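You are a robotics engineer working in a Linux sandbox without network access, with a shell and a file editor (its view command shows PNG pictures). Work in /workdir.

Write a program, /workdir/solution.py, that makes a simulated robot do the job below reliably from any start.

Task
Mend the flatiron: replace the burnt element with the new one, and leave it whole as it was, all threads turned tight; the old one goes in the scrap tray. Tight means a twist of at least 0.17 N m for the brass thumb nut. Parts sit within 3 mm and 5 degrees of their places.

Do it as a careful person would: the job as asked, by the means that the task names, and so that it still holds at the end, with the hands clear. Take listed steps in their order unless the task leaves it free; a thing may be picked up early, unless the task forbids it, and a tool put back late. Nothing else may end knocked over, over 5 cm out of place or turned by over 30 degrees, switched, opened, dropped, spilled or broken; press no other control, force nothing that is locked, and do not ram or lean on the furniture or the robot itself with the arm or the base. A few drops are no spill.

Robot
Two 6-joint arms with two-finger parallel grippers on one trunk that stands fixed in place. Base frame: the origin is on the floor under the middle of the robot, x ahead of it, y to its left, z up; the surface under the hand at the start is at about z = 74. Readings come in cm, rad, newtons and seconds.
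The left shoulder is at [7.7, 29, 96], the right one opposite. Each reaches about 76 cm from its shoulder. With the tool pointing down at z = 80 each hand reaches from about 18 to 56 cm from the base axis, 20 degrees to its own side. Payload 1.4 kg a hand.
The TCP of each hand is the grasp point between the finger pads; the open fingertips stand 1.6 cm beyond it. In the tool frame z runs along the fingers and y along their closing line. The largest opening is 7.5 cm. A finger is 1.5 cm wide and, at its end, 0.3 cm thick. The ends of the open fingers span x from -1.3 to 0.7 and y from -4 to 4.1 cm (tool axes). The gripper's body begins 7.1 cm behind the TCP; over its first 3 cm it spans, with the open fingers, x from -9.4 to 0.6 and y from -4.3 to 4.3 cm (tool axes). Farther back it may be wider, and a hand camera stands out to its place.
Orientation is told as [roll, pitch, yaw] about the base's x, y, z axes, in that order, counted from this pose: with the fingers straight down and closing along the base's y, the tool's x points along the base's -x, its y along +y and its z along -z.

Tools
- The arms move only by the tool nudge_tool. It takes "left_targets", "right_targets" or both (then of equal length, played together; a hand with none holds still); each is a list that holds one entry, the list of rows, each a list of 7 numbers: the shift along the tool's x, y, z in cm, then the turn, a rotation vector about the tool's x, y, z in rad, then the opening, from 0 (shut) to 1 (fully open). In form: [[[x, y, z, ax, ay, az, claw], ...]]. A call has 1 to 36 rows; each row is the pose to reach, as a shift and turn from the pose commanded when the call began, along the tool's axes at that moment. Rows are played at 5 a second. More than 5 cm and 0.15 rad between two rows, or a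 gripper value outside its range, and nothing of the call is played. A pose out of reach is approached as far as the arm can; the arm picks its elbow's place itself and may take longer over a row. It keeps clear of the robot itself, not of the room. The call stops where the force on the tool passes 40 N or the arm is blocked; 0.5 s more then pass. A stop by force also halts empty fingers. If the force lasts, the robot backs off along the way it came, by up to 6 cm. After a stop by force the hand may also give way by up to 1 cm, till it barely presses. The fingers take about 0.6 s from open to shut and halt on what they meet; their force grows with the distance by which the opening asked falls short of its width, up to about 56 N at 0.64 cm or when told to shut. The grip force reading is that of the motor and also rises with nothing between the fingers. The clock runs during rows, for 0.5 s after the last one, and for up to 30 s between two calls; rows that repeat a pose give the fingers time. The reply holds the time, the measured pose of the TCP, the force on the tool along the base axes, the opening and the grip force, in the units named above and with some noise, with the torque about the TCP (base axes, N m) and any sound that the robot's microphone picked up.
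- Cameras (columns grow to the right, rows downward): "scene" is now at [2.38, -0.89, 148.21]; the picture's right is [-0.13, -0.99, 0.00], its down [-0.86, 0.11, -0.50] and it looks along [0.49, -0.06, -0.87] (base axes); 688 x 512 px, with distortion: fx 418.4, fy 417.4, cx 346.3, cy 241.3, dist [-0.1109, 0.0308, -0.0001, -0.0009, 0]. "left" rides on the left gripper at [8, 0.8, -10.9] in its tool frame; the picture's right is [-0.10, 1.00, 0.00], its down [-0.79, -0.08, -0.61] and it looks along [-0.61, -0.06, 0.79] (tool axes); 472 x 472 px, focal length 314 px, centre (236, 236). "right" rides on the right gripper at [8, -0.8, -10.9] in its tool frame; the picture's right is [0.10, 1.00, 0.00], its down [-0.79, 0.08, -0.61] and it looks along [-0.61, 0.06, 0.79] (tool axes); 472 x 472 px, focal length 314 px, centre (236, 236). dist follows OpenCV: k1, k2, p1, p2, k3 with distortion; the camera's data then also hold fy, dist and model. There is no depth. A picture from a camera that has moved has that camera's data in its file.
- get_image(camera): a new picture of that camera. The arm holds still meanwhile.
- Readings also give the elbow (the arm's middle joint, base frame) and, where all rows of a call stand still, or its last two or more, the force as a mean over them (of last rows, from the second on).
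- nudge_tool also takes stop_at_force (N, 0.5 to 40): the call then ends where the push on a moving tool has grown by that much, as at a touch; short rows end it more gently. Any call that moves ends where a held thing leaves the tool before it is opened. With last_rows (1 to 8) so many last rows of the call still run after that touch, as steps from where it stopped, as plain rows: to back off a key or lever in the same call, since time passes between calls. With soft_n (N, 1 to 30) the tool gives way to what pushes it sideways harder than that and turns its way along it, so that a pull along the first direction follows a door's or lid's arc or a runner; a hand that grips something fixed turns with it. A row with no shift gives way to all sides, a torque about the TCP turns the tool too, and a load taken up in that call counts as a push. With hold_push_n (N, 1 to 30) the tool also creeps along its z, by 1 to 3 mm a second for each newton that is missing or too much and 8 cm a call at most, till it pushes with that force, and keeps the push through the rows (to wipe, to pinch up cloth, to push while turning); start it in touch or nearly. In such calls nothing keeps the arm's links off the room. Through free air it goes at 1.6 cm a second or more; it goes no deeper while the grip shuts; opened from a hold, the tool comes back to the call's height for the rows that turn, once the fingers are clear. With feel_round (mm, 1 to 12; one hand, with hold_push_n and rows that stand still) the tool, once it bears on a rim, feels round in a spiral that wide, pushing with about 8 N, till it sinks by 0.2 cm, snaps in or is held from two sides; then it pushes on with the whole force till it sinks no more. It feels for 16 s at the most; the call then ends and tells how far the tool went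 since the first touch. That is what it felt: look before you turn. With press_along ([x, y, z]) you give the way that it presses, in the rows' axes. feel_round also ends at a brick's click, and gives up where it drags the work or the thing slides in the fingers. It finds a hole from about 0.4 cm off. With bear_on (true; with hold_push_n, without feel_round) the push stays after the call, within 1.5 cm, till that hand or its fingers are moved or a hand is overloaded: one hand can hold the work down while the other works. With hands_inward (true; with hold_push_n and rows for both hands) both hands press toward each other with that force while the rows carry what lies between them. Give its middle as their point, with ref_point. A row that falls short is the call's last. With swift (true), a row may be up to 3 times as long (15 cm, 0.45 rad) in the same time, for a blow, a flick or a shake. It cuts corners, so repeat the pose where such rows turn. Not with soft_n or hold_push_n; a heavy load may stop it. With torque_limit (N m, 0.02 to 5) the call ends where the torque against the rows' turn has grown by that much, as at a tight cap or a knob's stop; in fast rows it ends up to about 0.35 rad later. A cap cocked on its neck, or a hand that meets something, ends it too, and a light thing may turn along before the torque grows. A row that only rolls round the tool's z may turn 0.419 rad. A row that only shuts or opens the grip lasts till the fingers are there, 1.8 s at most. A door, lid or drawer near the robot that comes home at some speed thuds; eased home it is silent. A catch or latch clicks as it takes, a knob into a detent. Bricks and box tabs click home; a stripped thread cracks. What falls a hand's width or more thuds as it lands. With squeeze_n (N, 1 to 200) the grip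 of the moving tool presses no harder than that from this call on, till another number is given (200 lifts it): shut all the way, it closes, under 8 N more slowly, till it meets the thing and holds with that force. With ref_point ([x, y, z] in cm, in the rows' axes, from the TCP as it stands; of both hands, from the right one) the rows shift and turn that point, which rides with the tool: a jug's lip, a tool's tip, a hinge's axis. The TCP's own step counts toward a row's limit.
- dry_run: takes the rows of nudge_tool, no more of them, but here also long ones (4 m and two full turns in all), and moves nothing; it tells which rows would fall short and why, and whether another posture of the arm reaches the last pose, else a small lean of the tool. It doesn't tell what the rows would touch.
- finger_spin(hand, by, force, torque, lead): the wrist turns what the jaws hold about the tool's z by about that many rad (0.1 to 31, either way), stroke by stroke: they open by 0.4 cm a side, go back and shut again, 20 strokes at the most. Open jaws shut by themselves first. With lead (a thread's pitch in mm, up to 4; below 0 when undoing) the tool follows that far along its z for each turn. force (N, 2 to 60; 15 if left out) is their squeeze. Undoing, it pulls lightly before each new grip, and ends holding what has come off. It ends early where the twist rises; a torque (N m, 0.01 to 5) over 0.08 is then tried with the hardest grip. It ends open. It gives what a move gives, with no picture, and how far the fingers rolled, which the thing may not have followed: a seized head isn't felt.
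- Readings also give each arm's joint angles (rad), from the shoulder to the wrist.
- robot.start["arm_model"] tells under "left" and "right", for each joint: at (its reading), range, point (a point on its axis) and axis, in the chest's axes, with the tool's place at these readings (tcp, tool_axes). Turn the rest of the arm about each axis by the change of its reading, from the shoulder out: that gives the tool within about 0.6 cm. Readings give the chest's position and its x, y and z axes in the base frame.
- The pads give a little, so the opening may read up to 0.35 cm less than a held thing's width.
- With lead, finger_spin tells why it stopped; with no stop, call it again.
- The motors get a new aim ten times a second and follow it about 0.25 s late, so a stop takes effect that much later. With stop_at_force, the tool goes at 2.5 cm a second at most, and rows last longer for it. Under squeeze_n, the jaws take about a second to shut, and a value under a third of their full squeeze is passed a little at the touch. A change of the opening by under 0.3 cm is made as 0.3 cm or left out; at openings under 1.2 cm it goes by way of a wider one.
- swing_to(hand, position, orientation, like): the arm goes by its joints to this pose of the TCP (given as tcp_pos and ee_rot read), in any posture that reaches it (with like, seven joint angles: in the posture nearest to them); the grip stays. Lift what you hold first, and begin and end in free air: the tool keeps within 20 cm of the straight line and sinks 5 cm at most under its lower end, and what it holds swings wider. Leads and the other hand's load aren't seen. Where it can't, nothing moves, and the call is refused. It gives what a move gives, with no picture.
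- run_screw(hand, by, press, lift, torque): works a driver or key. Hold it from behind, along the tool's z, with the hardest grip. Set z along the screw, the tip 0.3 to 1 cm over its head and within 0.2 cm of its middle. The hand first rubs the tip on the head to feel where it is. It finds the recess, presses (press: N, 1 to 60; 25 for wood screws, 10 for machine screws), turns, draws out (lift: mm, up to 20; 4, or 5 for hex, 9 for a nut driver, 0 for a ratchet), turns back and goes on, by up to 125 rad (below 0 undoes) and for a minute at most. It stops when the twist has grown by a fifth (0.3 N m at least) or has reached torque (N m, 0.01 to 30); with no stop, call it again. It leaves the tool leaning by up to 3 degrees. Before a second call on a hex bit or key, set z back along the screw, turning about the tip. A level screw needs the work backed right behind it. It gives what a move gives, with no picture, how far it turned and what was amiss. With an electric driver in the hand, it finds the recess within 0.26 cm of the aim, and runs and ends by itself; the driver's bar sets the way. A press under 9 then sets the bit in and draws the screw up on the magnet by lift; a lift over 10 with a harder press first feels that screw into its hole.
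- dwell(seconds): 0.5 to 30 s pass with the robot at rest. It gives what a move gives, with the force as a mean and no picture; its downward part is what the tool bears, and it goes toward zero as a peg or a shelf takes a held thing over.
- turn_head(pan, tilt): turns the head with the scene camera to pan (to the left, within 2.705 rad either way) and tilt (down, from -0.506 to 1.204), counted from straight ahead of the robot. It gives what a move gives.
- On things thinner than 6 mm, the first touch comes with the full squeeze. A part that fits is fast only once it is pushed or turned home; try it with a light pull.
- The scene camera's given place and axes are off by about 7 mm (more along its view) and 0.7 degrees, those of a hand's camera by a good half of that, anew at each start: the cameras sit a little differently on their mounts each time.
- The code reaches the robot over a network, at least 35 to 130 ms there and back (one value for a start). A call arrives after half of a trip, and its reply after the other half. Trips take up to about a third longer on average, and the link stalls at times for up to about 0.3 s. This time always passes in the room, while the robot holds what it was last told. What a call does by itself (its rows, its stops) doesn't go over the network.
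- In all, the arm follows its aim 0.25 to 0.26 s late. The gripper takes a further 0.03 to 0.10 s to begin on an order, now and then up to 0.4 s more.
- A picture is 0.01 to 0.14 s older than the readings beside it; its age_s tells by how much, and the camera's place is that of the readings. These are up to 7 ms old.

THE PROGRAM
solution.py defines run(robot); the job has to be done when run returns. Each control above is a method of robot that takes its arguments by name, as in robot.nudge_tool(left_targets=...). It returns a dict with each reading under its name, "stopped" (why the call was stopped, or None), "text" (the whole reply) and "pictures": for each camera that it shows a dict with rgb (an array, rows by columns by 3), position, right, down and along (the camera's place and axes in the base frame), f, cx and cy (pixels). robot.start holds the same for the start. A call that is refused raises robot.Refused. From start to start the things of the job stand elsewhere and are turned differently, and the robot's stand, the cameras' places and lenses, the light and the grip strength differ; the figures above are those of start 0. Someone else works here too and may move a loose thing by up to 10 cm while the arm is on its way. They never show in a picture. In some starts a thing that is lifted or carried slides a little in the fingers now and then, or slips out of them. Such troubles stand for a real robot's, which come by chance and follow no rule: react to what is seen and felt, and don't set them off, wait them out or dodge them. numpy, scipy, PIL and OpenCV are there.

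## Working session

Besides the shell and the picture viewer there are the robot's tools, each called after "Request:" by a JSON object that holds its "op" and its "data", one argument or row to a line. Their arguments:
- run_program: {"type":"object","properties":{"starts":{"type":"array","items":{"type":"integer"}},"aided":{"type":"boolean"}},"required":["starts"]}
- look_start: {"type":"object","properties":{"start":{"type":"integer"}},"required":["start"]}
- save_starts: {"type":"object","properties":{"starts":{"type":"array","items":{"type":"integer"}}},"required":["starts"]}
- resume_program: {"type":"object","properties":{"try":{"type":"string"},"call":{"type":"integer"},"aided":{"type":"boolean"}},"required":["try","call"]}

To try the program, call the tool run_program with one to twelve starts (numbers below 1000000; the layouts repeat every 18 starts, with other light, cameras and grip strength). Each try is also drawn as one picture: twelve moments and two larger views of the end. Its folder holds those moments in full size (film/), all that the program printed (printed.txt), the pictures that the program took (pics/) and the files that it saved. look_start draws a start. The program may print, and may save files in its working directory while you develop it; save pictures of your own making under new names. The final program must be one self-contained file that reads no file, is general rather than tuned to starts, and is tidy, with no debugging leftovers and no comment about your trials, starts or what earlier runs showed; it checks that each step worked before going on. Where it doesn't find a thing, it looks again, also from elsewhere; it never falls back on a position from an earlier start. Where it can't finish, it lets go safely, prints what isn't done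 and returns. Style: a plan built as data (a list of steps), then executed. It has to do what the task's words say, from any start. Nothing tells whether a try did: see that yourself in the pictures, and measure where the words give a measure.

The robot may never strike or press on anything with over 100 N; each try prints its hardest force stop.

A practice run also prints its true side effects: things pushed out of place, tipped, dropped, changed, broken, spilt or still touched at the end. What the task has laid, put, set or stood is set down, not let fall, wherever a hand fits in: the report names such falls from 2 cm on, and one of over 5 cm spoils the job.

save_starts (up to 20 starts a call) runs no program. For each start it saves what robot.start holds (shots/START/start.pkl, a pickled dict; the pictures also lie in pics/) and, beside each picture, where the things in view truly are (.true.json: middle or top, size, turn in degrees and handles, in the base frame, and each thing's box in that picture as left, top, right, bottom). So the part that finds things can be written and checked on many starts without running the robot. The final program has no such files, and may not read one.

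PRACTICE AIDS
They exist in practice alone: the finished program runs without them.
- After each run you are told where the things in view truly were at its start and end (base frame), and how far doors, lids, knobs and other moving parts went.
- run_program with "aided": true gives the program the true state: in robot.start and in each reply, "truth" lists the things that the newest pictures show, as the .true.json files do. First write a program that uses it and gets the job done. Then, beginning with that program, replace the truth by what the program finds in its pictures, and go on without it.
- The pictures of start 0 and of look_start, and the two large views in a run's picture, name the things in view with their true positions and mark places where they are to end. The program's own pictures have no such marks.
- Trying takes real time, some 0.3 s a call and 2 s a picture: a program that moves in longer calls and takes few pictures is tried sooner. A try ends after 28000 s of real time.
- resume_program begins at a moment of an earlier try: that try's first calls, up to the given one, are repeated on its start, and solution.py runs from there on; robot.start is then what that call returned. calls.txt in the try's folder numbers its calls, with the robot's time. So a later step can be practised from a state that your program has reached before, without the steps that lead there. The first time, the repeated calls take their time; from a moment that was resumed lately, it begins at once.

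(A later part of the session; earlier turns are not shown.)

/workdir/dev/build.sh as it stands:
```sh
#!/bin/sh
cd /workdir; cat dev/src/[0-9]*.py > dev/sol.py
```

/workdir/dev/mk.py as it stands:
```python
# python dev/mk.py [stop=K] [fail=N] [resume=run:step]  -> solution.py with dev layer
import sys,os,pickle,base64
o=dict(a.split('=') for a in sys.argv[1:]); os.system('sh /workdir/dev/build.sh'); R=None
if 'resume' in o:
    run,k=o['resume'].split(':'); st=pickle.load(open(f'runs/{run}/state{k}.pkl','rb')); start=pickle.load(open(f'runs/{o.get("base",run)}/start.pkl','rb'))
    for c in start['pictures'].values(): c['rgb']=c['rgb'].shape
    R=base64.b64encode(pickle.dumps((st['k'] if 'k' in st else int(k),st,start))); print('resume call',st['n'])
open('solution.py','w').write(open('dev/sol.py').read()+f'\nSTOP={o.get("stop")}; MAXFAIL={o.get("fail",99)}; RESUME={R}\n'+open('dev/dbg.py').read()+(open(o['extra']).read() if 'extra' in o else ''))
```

```bash
cd /workdir && cat dev/src/50_bench.py
```

```text
# --------------------------------------------------------------------------------- the bench

@functools.cache
def footprint(name):
    """Points spread over the underside of the room that a thing takes up."""
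    prism = BULK[name][0]
    spots = np.vstack([prism.outline, prism.rim[4::9], 0.35 * prism.rim[::16] + 0.65 * prism.rim.mean(0)])
    return np.c_[spots, np.full(len(spots), prism.bottom)]


def clearance(points, prisms):
    """The least distance of each set of points from the prisms."""
    return np.min([np.maximum(prism.outside(points), points[..., 2] - prism.top).min(-1) for prism in prisms], axis=0)


class Bench:
    """The robot and what it knows: the `places` of the loose things, the `seats` of the parts
    that ride on a `carrier`, and the `spots` that are kept free to lay things on."""

    def __init__(self, robot):
        self.robot = robot
        self.arms = self.right, self.left = Arm(robot, "right"), Arm(robot, "left")
        self.scene_error, self.levelling = np.eye(4), np.eye(4)
        self.places, self.spots, self.home, self.lost = {"robot": np.eye(4)}, {}, None, None
        self.carrier = {name: "soleplate" for name in SEATS if name != "new element"}
        self.seats = dict(SEATS)
        self.attach("thermostat")
        self.failed_grips = collections.Counter()
        self.random = np.random.default_rng(0)

    def root(self, name):
        return self.root(self.carrier[name]) if name in self.carrier else name

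    def members(self, name):
        """A loose thing and the parts that ride on it."""
        return [name] + [rider for rider in self.carrier if self.root(rider) == name]

    def on_root(self, name):
        return self.on_root(self.carrier[name]) @ self.seats[name] if name in self.carrier else np.eye(4)

    def pose_of(self, name):
        return self.places[self.root(name)] @ self.on_root(name)

    def on_iron(self, name, place, within=1.5):
        """Whether a part at this place is in or above its seat."""
        return name in SEATS and apart(place, self.places["soleplate"] @ SEATS[name]) < within

    def shape(self, name, only=None):
        """A loose thing with its riders. The thermostat, which has play, or all but `only` just hide the rest."""
        shown = {only} if only else {name} | SEATS.keys() - {"thermostat"}
        return [prism.moved(self.on_root(member), member in shown)
                for member in self.members(name) for prism in SHAPES[member]]

    def weight(self, name):
        return sum(WEIGHT[member] for member in self.members(name))

    def attach(self, name, carrier=None, height=0.):
        self.places.pop(name, None)
        self.carrier[name] = carrier = carrier or ("plate" if name == "thermostat" else "soleplate")
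        self.seats[name] = inverse(SEATS.get(carrier, np.eye(4))) @ raised(SEATS[name], height)

    def detach(self, name):
        self.places[name] = self.pose_of(name)
        self.carrier.pop(name, None)

    def obstacles(self, *ignored, spots=()):
        ignored = {*ignored, *(arm.held for arm in self.arms)}
        return [prism.moved(T) for name, T in [*self.places.items(), *spots] if name not in ignored
                for prism in BULK[name]]

    def random_spots(self, count):
        return self.places["board"] @ flat(*self.random.uniform([-39, -14, 0, -2], [39, 14, 0, 2], (count, 4)).T)

    def support(self, name, spots):
        """How far the bearing part of a thing lies inside the board's edge."""
        core = footprint(name) * [0.75, 0.6, 1] - [1.5, 0, 0]
        return -SHAPES["board"][0].outside(apply(inverse(self.places["board"]) @ spots, core)).max(-1)


# ---------------------------------------------------------------------------------- planning

AMPLE, MOST_MOMENT = 2.5, 600
BENEATH = {"new element": "sticks", "plate": "burnt element", "burnt element": "tray"}


def reach_ease(bench, arm, tools, lift=5.):
    wrist_room = clearance(apply(inverse(bench.places["board"]), arm.wrist(tools)), BULK["board"])
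    return np.min([arm.leeway(tools), arm.leeway(raised(tools, lift)), wrist_room], axis=0)


def hold_ease(bench, arm, name, hold, places):
    """The margin, of reach and of room, with which a hand can take a thing at these places."""
    tools = places @ hold.tool
    hull = hand_hull(hold.opening)
    rooms = [clearance(apply(tools, hull), bench.obstacles(name, BENEATH.get(name))),
             apply(tools, hull[hull[:, 2] < -4.5])[..., 2].min(-1) - FLOOR]
    return np.minimum(np.min([reach_ease(bench, arm, tools), *rooms], axis=0), AMPLE)


def grips(bench, name):
    return [(arm, hold._replace(yaw=hold.yaw - flip, pitch=hold.pitch + lean)) for arm in bench.arms
            for hold in HOLDS[name] for flip in (0, np.pi) for lean in 0.12 * np.arange(-8, 8)]


def grip_eases(bench, name, places):
    """How well each grip suits each place: the fingers should point down and close level, a load be near."""
    eases = []
    for arm, hold in grips(bench, name):
        tools = places @ hold.tool
        strain = np.maximum(bench.weight(name) * apart(tools, arm.base) / MOST_MOMENT - 1, 0)
        eases.append(hold_ease(bench, arm, name, hold, places) - (np.pi - tilt_of(tools)) - 10 * tools[:, 2, 1] ** 2
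                     - 15 * strain - 0.4 * bench.failed_grips[name, arm, hold.yaw])
    return np.array(eases)


def move_eases(bench, name, ends, places):
    """For each of the ends, how well the best grip serves for a move between it and each place."""
    between = grip_eases(bench, name, places)
    return np.array([np.minimum(between, end[:, None]).max(0) for end in grip_eases(bench, name, np.array(ends)).T])


def free_spots(bench, name):
    spots = bench.random_spots(6000)
    room = np.minimum(bench.support(name, spots), clearance(apply(spots, footprint(name)), bench.obstacles(name)))
    if room.max() < 0.7:
        raise Trouble(f"there is no room for the {name}")
    return spots[room >= np.clip(room.max() - 0.7, 0.7, 2)][:300]


def work_at(bench, name):
    """The tool poses, each with its gap and lift, that the right hand takes up at a thing's spot."""
    if name == "soleplate":
        return [(SEATS[part] @ HOLDS[part][0].tool, HOLDS[part][0].opening, STUD_TOP + 3.5 - SEATS[part][2, 3])
                for part in SEATS]
    hold = HOLDS[name][0]
    prying = [(WEDGE.tool, WEDGE.width, 5.), (PRIED["plate"] @ hold.tool, hold.opening, 5.)]
    return [(hold.tool, hold.opening, 5.)] + prying * (name == "plate" and "burnt element" in bench.carrier)


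def claim(bench, name):
    """Points on a thing at its spot and on the hand that works there."""
    points = [apply(tool, hand_hull(gap)) for tool, gap, _ in work_at(bench, name)]
    if name == "soleplate":
        points.append(np.c_[disc(SHAFT, 0, 11.5) * [1.4, 1], np.full(20, 19.5)])
    return np.unique(np.vstack([footprint(name), *points]), axis=0)


def work_ease(bench, name, spots, obstacles):
    """The margin, of reach and of room, with which the right hand can work on a thing at these spots."""
    reaches = [reach_ease(bench, bench.right, spots @ tool, lift) for tool, _, lift in work_at(bench, name)]
    rooms = [bench.support(name, spots), clearance(apply(spots, claim(bench, name)), obstacles)]
    return np.minimum(np.min(reaches + rooms, axis=0), AMPLE)


def work_spots(bench, name, obstacles):
    spots, tool = bench.random_spots(12000), work_at(bench, name)[0][0]
    spots = spots[np.minimum(bench.right.leeway(spots @ tool), bench.support(name, spots)) > 0][:1500]
    ease = work_ease(bench, name, spots, obstacles)
    if not np.any(ease > 0):
        raise Trouble(f"there is no room for the {name}")
    return spots[ease > min(ease.max() - 0.8, 0)]


def best_spot(bench, name, options, spots, ignored):
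    """The option that leaves the most margin beside the spots of the other things, and that margin."""
    others = [(other, spot) for other, spot in spots.items() if other != name]
    ease = work_ease(bench, name, options, bench.obstacles(ignored, spots=others))
    for other, spot in others:
        ease = np.minimum(ease, clearance(apply(inverse(options) @ spot, claim(bench, other)), BULK[name]))
    return options[ease.argmax()], ease.max()


def spot_for(bench, name):
    """The spot kept for a thing, or a new one if something lies there now."""
    obstacles = bench.obstacles(name, BENEATH.get(name))
    if name not in bench.spots or work_ease(bench, name, bench.spots[name], obstacles) < 0:
        options = work_spots(bench, name, bench.obstacles(name))
        bench.spots[name] = best_spot(bench, name, options, bench.spots, name)[0]
    return bench.spots[name]


def lay_out(bench, choices, fixed):
    """Give each thing a spot, then let them shuffle apart; gives the least margin and the spots."""
    spots, margins = dict(fixed), {}
    for shuffle in np.geomspace(2.5, 0.4, 9):
        for name in (name for name in choices if name not in fixed):
            tried = bench.random.choice(choices[name], 50)
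            if name in spots:
                shifts = bench.random.normal(0, shuffle, (50, 4)) * [1, 1, 0, 0.1]
                tried = np.vstack([[spots[name]], spots[name] @ flat(*shifts.T), tried])
            spots[name], margins[name] = best_spot(bench, name, tried, spots, "soleplate")
        if min(margins.values()) >= AMPLE:
            break
    return min(margins.values()), spots


def arrange(bench):
    """Choose where the iron is worked on, at best where it stands, and where its parts wait."""
    obstacles, iron, element = bench.obstacles("soleplate"), bench.places["soleplate"], bench.places["new element"]
    choices = {name: work_spots(bench, name, obstacles)
               for name in ("soleplate", "plate", "cover", "new element", "handle", "knob", "front nut", "rear nut")}
    for name in ("soleplate", "new element"):
        direct, = move_eases(bench, name, [bench.places[name]], choices[name][:300])
        choices[name] = choices[name][:300][direct > direct.max() - 0.6]
    at_hand = hold_ease(bench, bench.right, "new element", ELEMENT_HOLDS[0], element) > 0.5
    may_stay, best = work_ease(bench, "soleplate", iron, obstacles) > 1, 0.
    for attempt in range(16):
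        stays = may_stay and attempt < 2
        margin, spots = lay_out(bench, choices, dict([("new element", element)] * int(at_hand)
                                                     + [("soleplate", iron)] * int(stays)))
        if margin + stays / 2 > best:
            best, bench.spots = margin + stays / 2, spots
        if best > 2:
            break
    if not bench.spots:
        raise Trouble("there is no room to work on the board")


def needed_lift(bench, points):
    """How far each set of points has to rise to pass over the board and everything on it."""
    tops = [np.where(prism.outside(points) < (1.8 if prism.top < FLOOR + 15 else 0), prism.top, FLOOR)
            for prism in bench.obstacles()]
    return np.maximum(np.max(tops - points[..., 2], axis=(0, -1)) + 1.8, 0)


def direct_ways(arm, goal):
    """Poses on the straight line to a goal, and on the curve along which the joints turn evenly."""
    curve = arm.forward(np.linspace(arm.joints(arm.aim), arm.joints(goal), 41))
    headings = np.unwrap(yaw_of(curve))
    turn = headings[-1] - headings[0]
    lean = step_between(arm.aim, flat(yaw=-turn) @ goal)[3:]
    straight = flat(yaw=np.linspace(0, turn, 41)) @ pose(turn=np.linspace(0, lean, 41)) @ arm.aim
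    straight[:, :3, 3] = np.linspace(point(arm.aim), point(goal), 41)
    return straight, curve


def route(bench, arm, goal):
    """A low and short way from straight over the tool to straight over a goal. Loads stay over the board."""
    ways, early = [], np.interp(np.arange(41), [0, 8, 32], [0, 1, 0])[:, None]
    for size, direct in itertools.product(np.linspace(0, 9, 25), direct_ways(arm, goal)):
        first, last = detours = bench.random.normal(0, size, (2, 3)) * [1, 1, 0] * bench.random.integers(0, 2, (2, 1))
        way = pose(early * first + early[::-1] * last) @ direct
        lift = np.pad(needed_lift(bench, arm.hull(way)), 1)
        lift = np.max([lift[:-2], lift[1:-1], lift[2:]], axis=0)
        way = raised(way, np.minimum(np.maximum.accumulate(lift), np.maximum.accumulate(lift[::-1])[::-1]))
        strain = max(0.2 - arm.leeway(way).min(), 0)
        overhang = max(1 - bench.support(arm.held, way @ arm.grasp).min(), 0) if arm.held else 0
        ways.append((way[:, 2, 3].mean() + 0.3 * np.linalg.norm(detours, axis=1).sum() + 10 * strain + overhang, way))
        if strain + overhang == 0 and lift.max() < max(lift[0], lift[-1], 4) + 1:
            break
    way = min(ways, key=lambda entry: entry[0])[1]
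    if arm.leeway(way).min() < -2 or arm.leeway(goal) < -0.5:
        raise Trouble(f"the {arm.name} hand has no free way")
    return way


def travel(bench, arm, goal):
    """Move a hand through free air; the other one first gets out of the way."""
    if goal is not arm.rest:
        withdraw(bench, *(other for other in bench.arms if other is not arm))
    way, pace = route(bench, arm, goal), 2.5 if arm.held else 4.
    if way[0][2, 3] > arm.aim[2, 3] + 1:
        arm.follow(line(arm.aim, way[0], 2.))
    arm.swing(way, pace)
    if way[-1][2, 3] > goal[2, 3] + 0.2:
        arm.follow(line(arm.aim, goal, 2.))


def withdraw(bench, *arms):
    for arm in arms or bench.arms:
        if arm.miss(arm.rest) > 3:
            travel(bench, arm, arm.rest)
```

```bash
cd /workdir && python dev/mk.py extra=dev/x_slide.py && tail -30 solution.py | head -5
```

```text
@wrapf(None,'take')
def _(f,b,a,name,hold): log('TAKE',a.name,name,round(hold.yaw,1),round(hold.pitch,2),round(float(hold_ease(b,a,name,hold,b.pose_of(name))),1)); return f(b,a,name,hold)
@wrapf(None,'feel_tip')
def _(f,*a): log('FEEL'); f(*a); log('FELT')
import builtins
```

Request:
{"op": "run_program", "data": {
  "starts": [158,201,207,209,202,204],
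  "aided": true
}}

```text
start 158: the program ran to its end; ended at 1770 s after 1386 calls; force stops 0; side effects: none; picture: runs/037_start158/film.png
truly, at the start (base frame, cm): soleplate middle [42.7, -3.7, 80.9], turned -140.0 degrees; new element middle [26.8, -38.0, 76.6], turned -138.0 degrees; chrome cover middle [42.7, -3.7, 78.0], turned -140.0 degrees; red heat knob middle [43.4, -3.1, 80.9], turned -140.0 degrees; black iron handle middle [43.6, -2.9, 82.9], turned -140.0 degrees; brass thumb nut middle [47.0, 0.0, 86.3], turned -140.0 degrees; brass thumb nut middle [39.8, -6.1, 86.3], turned -140.0 degrees; scrap top [70.3, 2.2, 75.3], turned -138.0 degrees; iron repair board middle [42.7, -10.4, 74.8], turned -138.0 degrees; iron leaflet middle [59.8, -29.5, 87.3], turned -138.0 degrees
truly, at the end (base frame, cm): soleplate middle [42.8, -3.5, 80.9], turned -140.0 degrees; chrome cover middle [42.9, -3.5, 78.0], turned -140.0 degrees; red heat knob middle [43.5, -2.9, 80.9], turned -139.0 degrees; black iron handle middle [43.7, -2.8, 82.9], turned -140.0 degrees; brass thumb nut middle [47.1, 0.1, 86.3], turned -131.0 degrees; brass thumb nut middle [39.9, -5.9, 86.3], turned -105.0 degrees; burnt element middle [70.6, 2.4, 76.2], turned 42.0 degrees; scrap top [70.3, 2.2, 75.3], turned -138.0 degrees; iron leaflet middle [59.8, -29.5, 87.3], turned -138.0 degrees; iron repair board middle [42.7, -10.4, 74.8], turned -138.0 degrees
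Couldn't measure the things: the new element is not to be seen.
Couldn't undo the rear nut: the soleplate has been moved.
Couldn't take off the cover: the soleplate has been moved.
Couldn't put on the new element: the soleplate is not to be seen.
Couldn't put on the new element: the soleplate has been moved.
Couldn't shove 15: the right arm was stopped: stopped in row 10 (right hand): the arm was blocked (hand on something outside); the commanded pose is now the measured one.
Couldn't put on the plate: the soleplate has been moved.
Couldn't shove 18: the right hand doesn't get to its place.
Couldn't tighten the rear nut: the iron isn't where it was.
The iron is mended.

start 201: the program ran to its end; ended at 1221 s after 926 calls; force stops 0; side effects: none; picture: runs/037_start201/film.png
truly, at the start (base frame, cm): soleplate middle [41.1, -1.8, 80.9], turned -86.0 degrees; new element middle [55.8, -37.3, 76.6], turned -87.0 degrees; chrome cover middle [41.1, -1.8, 78.0], turned -86.0 degrees; red heat knob middle [41.0, -0.9, 80.9], turned -86.0 degrees; black iron handle middle [41.0, -0.6, 82.9], turned -86.0 degrees; brass thumb nut middle [40.7, 3.8, 86.3], turned -86.0 degrees; brass thumb nut middle [41.3, -5.6, 86.3], turned -86.0 degrees; scrap top [51.9, 21.9, 75.3], turned -87.0 degrees; iron repair board middle [44.3, -7.5, 74.8], turned -87.0 degrees; scrap tray middle [51.9, 21.9, 76.3], turned -87.0 degrees; iron leaflet middle [70.0, -6.3, 87.3], turned -87.0 degrees
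truly, at the end (base frame, cm): soleplate middle [32.3, -31.9, 80.9], turned -98.0 degrees; new element middle [32.4, -31.7, 76.6], turned -98.0 degrees; thermostat middle [32.3, -31.0, 78.9], turned -98.0 degrees; chrome cover middle [32.3, -32.0, 78.0], turned -98.0 degrees; red heat knob middle [34.3, -42.6, 75.5], turned -111.0 degrees; black iron handle middle [43.9, -37.7, 77.5], turned -85.0 degrees; brass thumb nut middle [47.5, -24.4, 75.7], turned 30.0 degrees; brass thumb nut middle [31.3, 10.2, 75.7], turned -72.0 degrees; burnt element middle [36.0, -1.7, 75.8], turned -127.0 degrees; scrap top [51.9, 21.9, 75.3], turned -87.0 degrees; scrap tray middle [51.9, 21.9, 76.3], turned -87.0 degrees
Couldn't shove 7: the right arm was stopped: stopped in row 3 (right hand): the held thing left the tool; the commanded pose is now the measured one.
Couldn't take off the cover: the soleplate has been moved.
Couldn't put on the new element: the soleplate has been moved.
Couldn't put on the plate: the soleplate has been moved.
Couldn't put on the knob: the right arm was stopped: stopped in row 2 (right hand): the arm was blocked (hand on something outside); the commanded pose is now the measured one.
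Couldn't put on the knob: the right arm was stopped: stopped in row 3 (right hand): the arm was blocked (hand on something outside); the commanded pose is now the measured one.
Couldn't put on the knob: the right arm was stopped: stopped in row 3 (right hand): the arm was blocked (hand on something outside); the commanded pose is now the measured one.
Couldn't put on the knob: the right arm was stopped: stopped in row 3 (right hand): the arm was blocked (hand on something outside); the commanded pose is now the measured one.
Couldn't put on the knob: the right arm was stopped: stopped in row 3 (right hand): the arm was blocked (hand on something outside); the commanded pose is now the measured one.
Couldn't put on the knob: the right arm was stopped: stopped in row 3 (right hand): the arm was blocked (hand on something outside); the commanded pose is now the measured one.
Couldn't put on the knob: the right arm was stopped: stopped in row 3 (right hand): the arm was blocked (hand on something outside); the commanded pose is now the measured one.
Couldn't put on the knob: the right arm was stopped: stopped in row 3 (right hand): the arm was blocked (hand on something outside); the commanded pose is now the measured one.
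Not done: put on the knob; put on the handle; tighten the front nut; shove 21; tighten the rear nut; scrap the burnt element; put the iron back; inspect the iron; draw the hands back.

start 207: the program ran to its end; ended at 1772 s after 1353 calls; force stops 0; side effects: none; picture: runs/037_start207/film.png
truly, at the start (base frame, cm): soleplate middle [40.5, -9.9, 80.9], turned -89.0 degrees; new element middle [46.7, -46.4, 76.6], turned -87.0 degrees; chrome cover middle [40.5, -9.9, 78.0], turned -89.0 degrees; red heat knob middle [40.5, -9.0, 80.9], turned -89.0 degrees; black iron handle middle [40.5, -8.7, 82.9], turned -89.0 degrees; brass thumb nut middle [40.4, -4.3, 86.3], turned -89.0 degrees; brass thumb nut middle [40.6, -13.7, 86.3], turned -89.0 degrees; scrap top [42.7, 12.8, 75.3], turned -87.0 degrees; iron repair board middle [35.2, -16.6, 74.8], turned -87.0 degrees; scrap tray middle [42.7, 12.8, 76.3], turned -87.0 degrees; iron leaflet middle [60.9, -15.4, 87.3], turned -87.0 degrees
truly, at the end (base frame, cm): soleplate middle [40.6, -9.5, 80.9], turned -89.0 degrees; chrome cover middle [40.5, -9.6, 78.0], turned -89.0 degrees; red heat knob middle [40.5, -8.6, 80.9], turned -89.0 degrees; black iron handle middle [40.5, -8.4, 82.9], turned -89.0 degrees; brass thumb nut middle [40.5, -3.8, 86.3], turned -64.0 degrees; brass thumb nut middle [40.6, -13.2, 86.3], turned -41.0 degrees; burnt element middle [42.8, 12.9, 76.2], turned 91.0 degrees; scrap top [42.7, 12.8, 75.3], turned -87.0 degrees; iron repair board middle [35.2, -16.7, 74.8], turned -87.0 degrees; scrap tray middle [42.7, 12.8, 76.3], turned -87.0 degrees
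Couldn't undo the rear nut: the soleplate has been moved.
Couldn't take off the cover: the soleplate has been moved.
Couldn't put on the new element: the soleplate has been moved.
Couldn't put on the plate: the soleplate has been moved.
Couldn't put on the knob: the iron isn't where it was.
Couldn't tighten the rear nut: the iron isn't where it was.
Couldn't tighten the rear nut: the rear nut has been moved.
The iron is mended.

start 209: the program ran to its end; ended at 2075 s after 1676 calls; force stops 0; side effects: none; picture: runs/037_start209/film.png
truly, at the start (base frame, cm): soleplate middle [35.6, -12.3, 80.9], turned -72.0 degrees; new element middle [47.9, -47.3, 76.6], turned -85.0 degrees; chrome cover middle [35.6, -12.3, 78.0], turned -72.0 degrees; red heat knob middle [35.3, -11.4, 80.9], turned -72.0 degrees; black iron handle middle [35.2, -11.1, 82.9], turned -72.0 degrees; brass thumb nut middle [33.9, -6.9, 86.3], turned -72.0 degrees; brass thumb nut middle [36.7, -15.9, 86.3], turned -72.0 degrees; iron repair board middle [35.2, -18.0, 74.8], turned -85.0 degrees; scrap tray middle [41.6, 11.7, 76.3], turned -85.0 degrees; iron leaflet middle [60.9, -15.7, 87.3], turned -85.0 degrees
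truly, at the end (base frame, cm): soleplate middle [35.5, -12.3, 80.9], turned -72.0 degrees; chrome cover middle [35.4, -12.3, 78.0], turned -72.0 degrees; red heat knob middle [35.3, -11.3, 80.9], turned -72.0 degrees; black iron handle middle [35.1, -11.1, 82.9], turned -72.0 degrees; brass thumb nut middle [33.7, -7.0, 86.3], turned -75.0 degrees; brass thumb nut middle [36.6, -15.9, 86.3], turned -48.0 degrees; burnt element middle [41.9, 11.5, 76.2], turned -85.0 degrees; scrap top [41.6, 11.6, 75.3], turned -85.0 degrees; iron repair board middle [35.2, -18.0, 74.8], turned -85.0 degrees; scrap tray middle [41.6, 11.6, 76.3], turned -85.0 degrees
Couldn't undo the rear nut: the soleplate has been moved.
Couldn't take off the cover: the soleplate has been moved.
Couldn't put on the new element: the soleplate has been moved.
Couldn't put on the new element: the new element doesn't go on.
Couldn't put on the new element: the new element doesn't go on.
Couldn't put on the plate: the soleplate has been moved.
Couldn't put on the knob: the iron isn't where it was.
Couldn't tighten the rear nut: the iron isn't where it was.
Couldn't tighten the rear nut: the rear nut has been moved.
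The iron is mended.

start 202: the program ran to its end; ended at 1714 s after 1400 calls; force stops 0; side effects: none; picture: runs/037_start202/film.png
truly, at the start (base frame, cm): soleplate middle [43.9, -1.7, 80.9], turned -73.0 degrees; new element middle [49.1, -36.6, 76.6], turned -88.0 degrees; chrome cover middle [43.9, -1.7, 78.0], turned -73.0 degrees; red heat knob middle [43.6, -0.8, 80.9], turned -73.0 degrees; black iron handle middle [43.5, -0.6, 82.9], turned -73.0 degrees; brass thumb nut middle [42.2, 3.7, 86.3], turned -73.0 degrees; brass thumb nut middle [45.0, -5.3, 86.3], turned -73.0 degrees; scrap top [45.8, 22.6, 75.3], turned -88.0 degrees; scrap tray middle [45.8, 22.6, 76.3], turned -88.0 degrees; iron repair board middle [37.9, -6.7, 74.8], turned -88.0 degrees; iron leaflet middle [63.6, -5.7, 87.3], turned -88.0 degrees
truly, at the end (base frame, cm): soleplate middle [43.8, -1.7, 80.9], turned -72.0 degrees; chrome cover middle [43.7, -1.6, 78.0], turned -72.0 degrees; red heat knob middle [43.4, -0.8, 80.9], turned -72.0 degrees; black iron handle middle [43.4, -0.5, 82.9], turned -73.0 degrees; brass thumb nut middle [42.1, 3.7, 86.3], turned -85.0 degrees; brass thumb nut middle [44.9, -5.3, 86.3], turned -92.0 degrees; burnt element middle [46.0, 22.7, 76.2], turned -88.0 degrees; scrap top [45.8, 22.6, 75.3], turned -88.0 degrees; scrap tray middle [45.8, 22.6, 76.3], turned -88.0 degrees; iron repair board middle [37.9, -6.7, 74.8], turned -88.0 degrees
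Couldn't undo the rear nut: the soleplate has been moved.
Couldn't take off the cover: the soleplate has been moved.
Couldn't put on the new element: the soleplate has been moved.
Couldn't put on the plate: the soleplate has been moved.
Couldn't put on the knob: the iron isn't where it was.
Couldn't tighten the rear nut: the iron isn't where it was.
The iron is mended.

start 204: the program ran to its end; ended at 1853 s after 1471 calls; force stops 0; side effects: none; picture: runs/037_start204/film.png
truly, at the start (base frame, cm): soleplate middle [42.1, -13.1, 80.9], turned -45.0 degrees; new element middle [54.9, -47.5, 76.6], turned -88.0 degrees; chrome cover middle [42.1, -13.1, 78.0], turned -45.0 degrees; red heat knob middle [41.5, -12.4, 80.9], turned -45.0 degrees; black iron handle middle [41.3, -12.2, 82.9], turned -45.0 degrees; brass thumb nut middle [38.1, -9.1, 86.3], turned -45.0 degrees; brass thumb nut middle [44.8, -15.7, 86.3], turned -45.0 degrees; scrap top [51.6, 11.7, 75.3], turned -88.0 degrees; iron repair board middle [43.7, -17.6, 74.8], turned -88.0 degrees; scrap tray middle [51.6, 11.7, 76.3], turned -88.0 degrees; iron leaflet middle [69.4, -16.6, 87.3], turned -88.0 degrees
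truly, at the end (base frame, cm): soleplate middle [41.9, -13.1, 80.9], turned -45.0 degrees; chrome cover middle [42.0, -13.1, 78.0], turned -45.0 degrees; red heat knob middle [41.4, -12.4, 80.9], turned -46.0 degrees; black iron handle middle [41.1, -12.2, 82.9], turned -45.0 degrees; brass thumb nut middle [38.0, -9.1, 86.3], turned -40.0 degrees; brass thumb nut middle [44.6, -15.7, 86.3], turned -36.0 degrees; burnt element middle [51.8, 11.4, 76.2], turned -88.0 degrees; scrap top [51.6, 11.7, 75.3], turned -88.0 degrees; iron repair board middle [43.7, -17.6, 74.8], turned -88.0 degrees
Couldn't undo the rear nut: the soleplate has been moved.
Couldn't take off the cover: the soleplate has been moved.
Couldn't put on the new element: the soleplate has been moved.
Couldn't put on the plate: the soleplate has been moved.
Couldn't put on the knob: the iron isn't where it was.
Couldn't tighten the rear nut: the iron isn't where it was.
The iron is mended.
```

```bash
cd /workdir && cp solution_034_clean.py solution.py; mkdir -p keep/037_201 && cp -r runs/037_start201/pics keep/037_201/ ; cat dev/lg.sh; grep -n "SHOVE\|SLID\|STEP\|== " runs/037_start201/log.txt | cut -c1-200 | head -80
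```

```text
#!/bin/sh
# lg.sh run from to [width]
awk -v a=$2 -v b=$3 '$1>=a && $1<=b' /workdir/runs/$1/log.txt | sed -E 's/^ *([0-9]+) +[0-9.]+ +/\1 /; s/^([0-9]+ [rl]) [a-z_\/]*\/([a-z_]+\/[a-z_]+) /\1 \2 /; s/ +/ /g; s/\[ /[/g; s/ \]/]/g; s/ o[0-9]{4}_.*//' | cut -c1-${4:-190}
1:   0    0.0 STEP 0 clear the head's view 0
4:   4    6.4 STEP 1 find the things 4
13:   5    6.4 STEP 2 calibrate the arms 13
64:  80   99.2 STEP 3 measure the things 99
86:  94  133.2 STEP 4 share out the board 142
87:  94  133.2 STEP 5 bring the iron within reach 148
128: 126  178.0 STEP 6 undo the front nut 254
248: 205  301.5 STEP 7 shove 7 610
249: 205  301.5 SHOVE [33.81 -23.99 74.87 y-100.7 t[-0.  -0.2]] -> [42.40 -19.07 74.87 y-93.7 t[-0.  -0.2]] -0.3
251: 205  301.5 SLIDE [33.81 -23.99 74.87 y-100.7 t[-0.  -0.2]] 3.7 [ 9.04  4.86 -0.  ]
270: 219  319.1 SLID [42.85 -19.13 74.87 y-100.7 t[-0.  -0.2]]
301: 238  347.3 STEP 8 undo the rear nut 677
420: 316  467.3 STEP 9 take off the handle 1026
452: 340  494.5 STEP 10 take off the knob 1081
485: 365  522.6 STEP 11 shove 10 1125
486: 365  522.6 SHOVE [36.37 -22.80 74.90 y-89.1 t[ 0.1 -0.4]] -> [41.66 -14.33 74.90 y-80.3 t[ 0.1 -0.4]] -1.1
488: 365  522.6 SLIDE [36.37 -22.80 74.90 y-89.1 t[ 0.1 -0.4]] 3.7 [ 5.86  8.52 -0.  ]
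514: 388  554.1 SLID [41.22 -14.69 74.85 y-74.6 t[ 0.3 -0.2]]
516: 388  554.1 SLIDE [41.22 -14.69 74.85 y-74.6 t[ 0.3 -0.2]] -5.7 [1.   0.48 0.  ]
541: 410  580.2 SLID [41.68 -14.36 74.78 y-78.5 t[ 0.2 -0.3]]
543: 410  580.2 SHOVED [41.68 -14.36 74.78 y-78.5 t[ 0.2 -0.3]]
546: 411  583.2 STEP 12 take off the cover 1241
581: 431  613.2 SLIDE [41.59 -14.41 74.73 y-78.4 t[ 0.1 -0. ]] 3.7 [-9.45 -9.67  0.  ]
610: 457  644.7 SLID [33.37 -24.15 74.91 y-96.3 t[-0.1  0.1]]
647: 485  678.4 STEP 13 take off the plate 1398
688: 515  717.0 STEP 14 take off the burnt element 1490
689: 515  717.0 STEP 15 shove 13 1490
690: 515  717.0 SHOVE [33.35 -24.19 74.92 y-96.7 t[ 0.2 -0.3]] -> [31.59 -29.49 74.92 y-94.3 t[ 0.2 -0.3]] 0.1
692: 515  717.0 SLIDE [33.35 -24.19 74.92 y-96.7 t[ 0.2 -0.3]] 3.7 [-1.61 -5.31 -0.  ]
716: 536  742.5 SLID [31.94 -29.82 75.01 y-95.2 t[ 0.2 -0.3]]
718: 536  742.5 SLIDE [31.94 -29.82 75.01 y-95.2 t[ 0.2 -0.3]] -5.7 [-0.44  0.34 -0.  ]
741: 556  766.8 SLID [31.52 -29.36 74.92 y-95.3 t[ 0.3 -0.4]]
743: 556  766.8 SHOVED [31.52 -29.36 74.92 y-95.3 t[ 0.3 -0.4]]
746: 557  769.1 STEP 16 put on the new element 1569
869: 627  848.1 STEP 17 free the plate 1685
890: 645  869.7 STEP 18 shove 15 1719
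891: 645  869.7 SHOVE [31.73 -29.40 75.02 y-95.2 t[-0.  -0.1]] -> [31.57 -23.71 75.02 y-95.4 t[-0.  -0.1]] 0.3
893: 645  869.7 SLIDE [31.73 -29.40 75.02 y-95.2 t[-0.  -0.1]] 3.7 [-0.17  5.69  0.  ]
917: 666  895.3 SLID [31.49 -24.08 74.92 y-93.5 t[ 0.2 -0.4]]
919: 666  895.3 SLIDE [31.49 -24.08 74.92 y-93.5 t[ 0.2 -0.4]] -5.7 [0.26 0.36 0.  ]
941: 685  918.4 SLID [31.69 -23.94 74.80 y-94.4 t[ 0.4 -0.6]]
943: 685  918.4 SHOVED [31.69 -23.94 74.80 y-94.4 t[ 0.4 -0.6]]
946: 686  921.0 STEP 19 put on the plate 1800
1048: 749  990.9 STEP 20 put on the thermostat 1923
1049: 749  990.9 STEP 21 put on the cover 1923
1103: 786 1032.9 STEP 22 shove 18 2001
1104: 786 1032.9 SHOVE [31.95 -24.13 74.96 y-94.3 t[-0.3  0.1]] -> [31.58 -31.68 74.96 y-99.6 t[-0.3  0.1]] 0.0
1106: 786 1032.9 SLIDE [31.95 -24.13 74.96 y-94.3 t[-0.3  0.1]] 3.7 [-0.71 -7.51 -0.  ]
1131: 808 1063.6 SLID [31.10 -32.00 75.12 y-95.4 t[-0.1  0.1]]
1133: 808 1063.6 SLIDE [31.10 -32.00 75.12 y-95.4 t[-0.1  0.1]] -5.7 [ 0.89  0.26 -0.  ]
1155: 827 1088.4 SLID [31.58 -31.99 75.00 y-98.2 t[-0.1  0.4]]
1157: 827 1088.4 SHOVED [31.58 -31.99 75.00 y-98.2 t[-0.1  0.4]]
1160: 828 1091.0 STEP 23 put on the knob 2102
1446: 925 1217.2 STEP 32 let go safely 2512
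```

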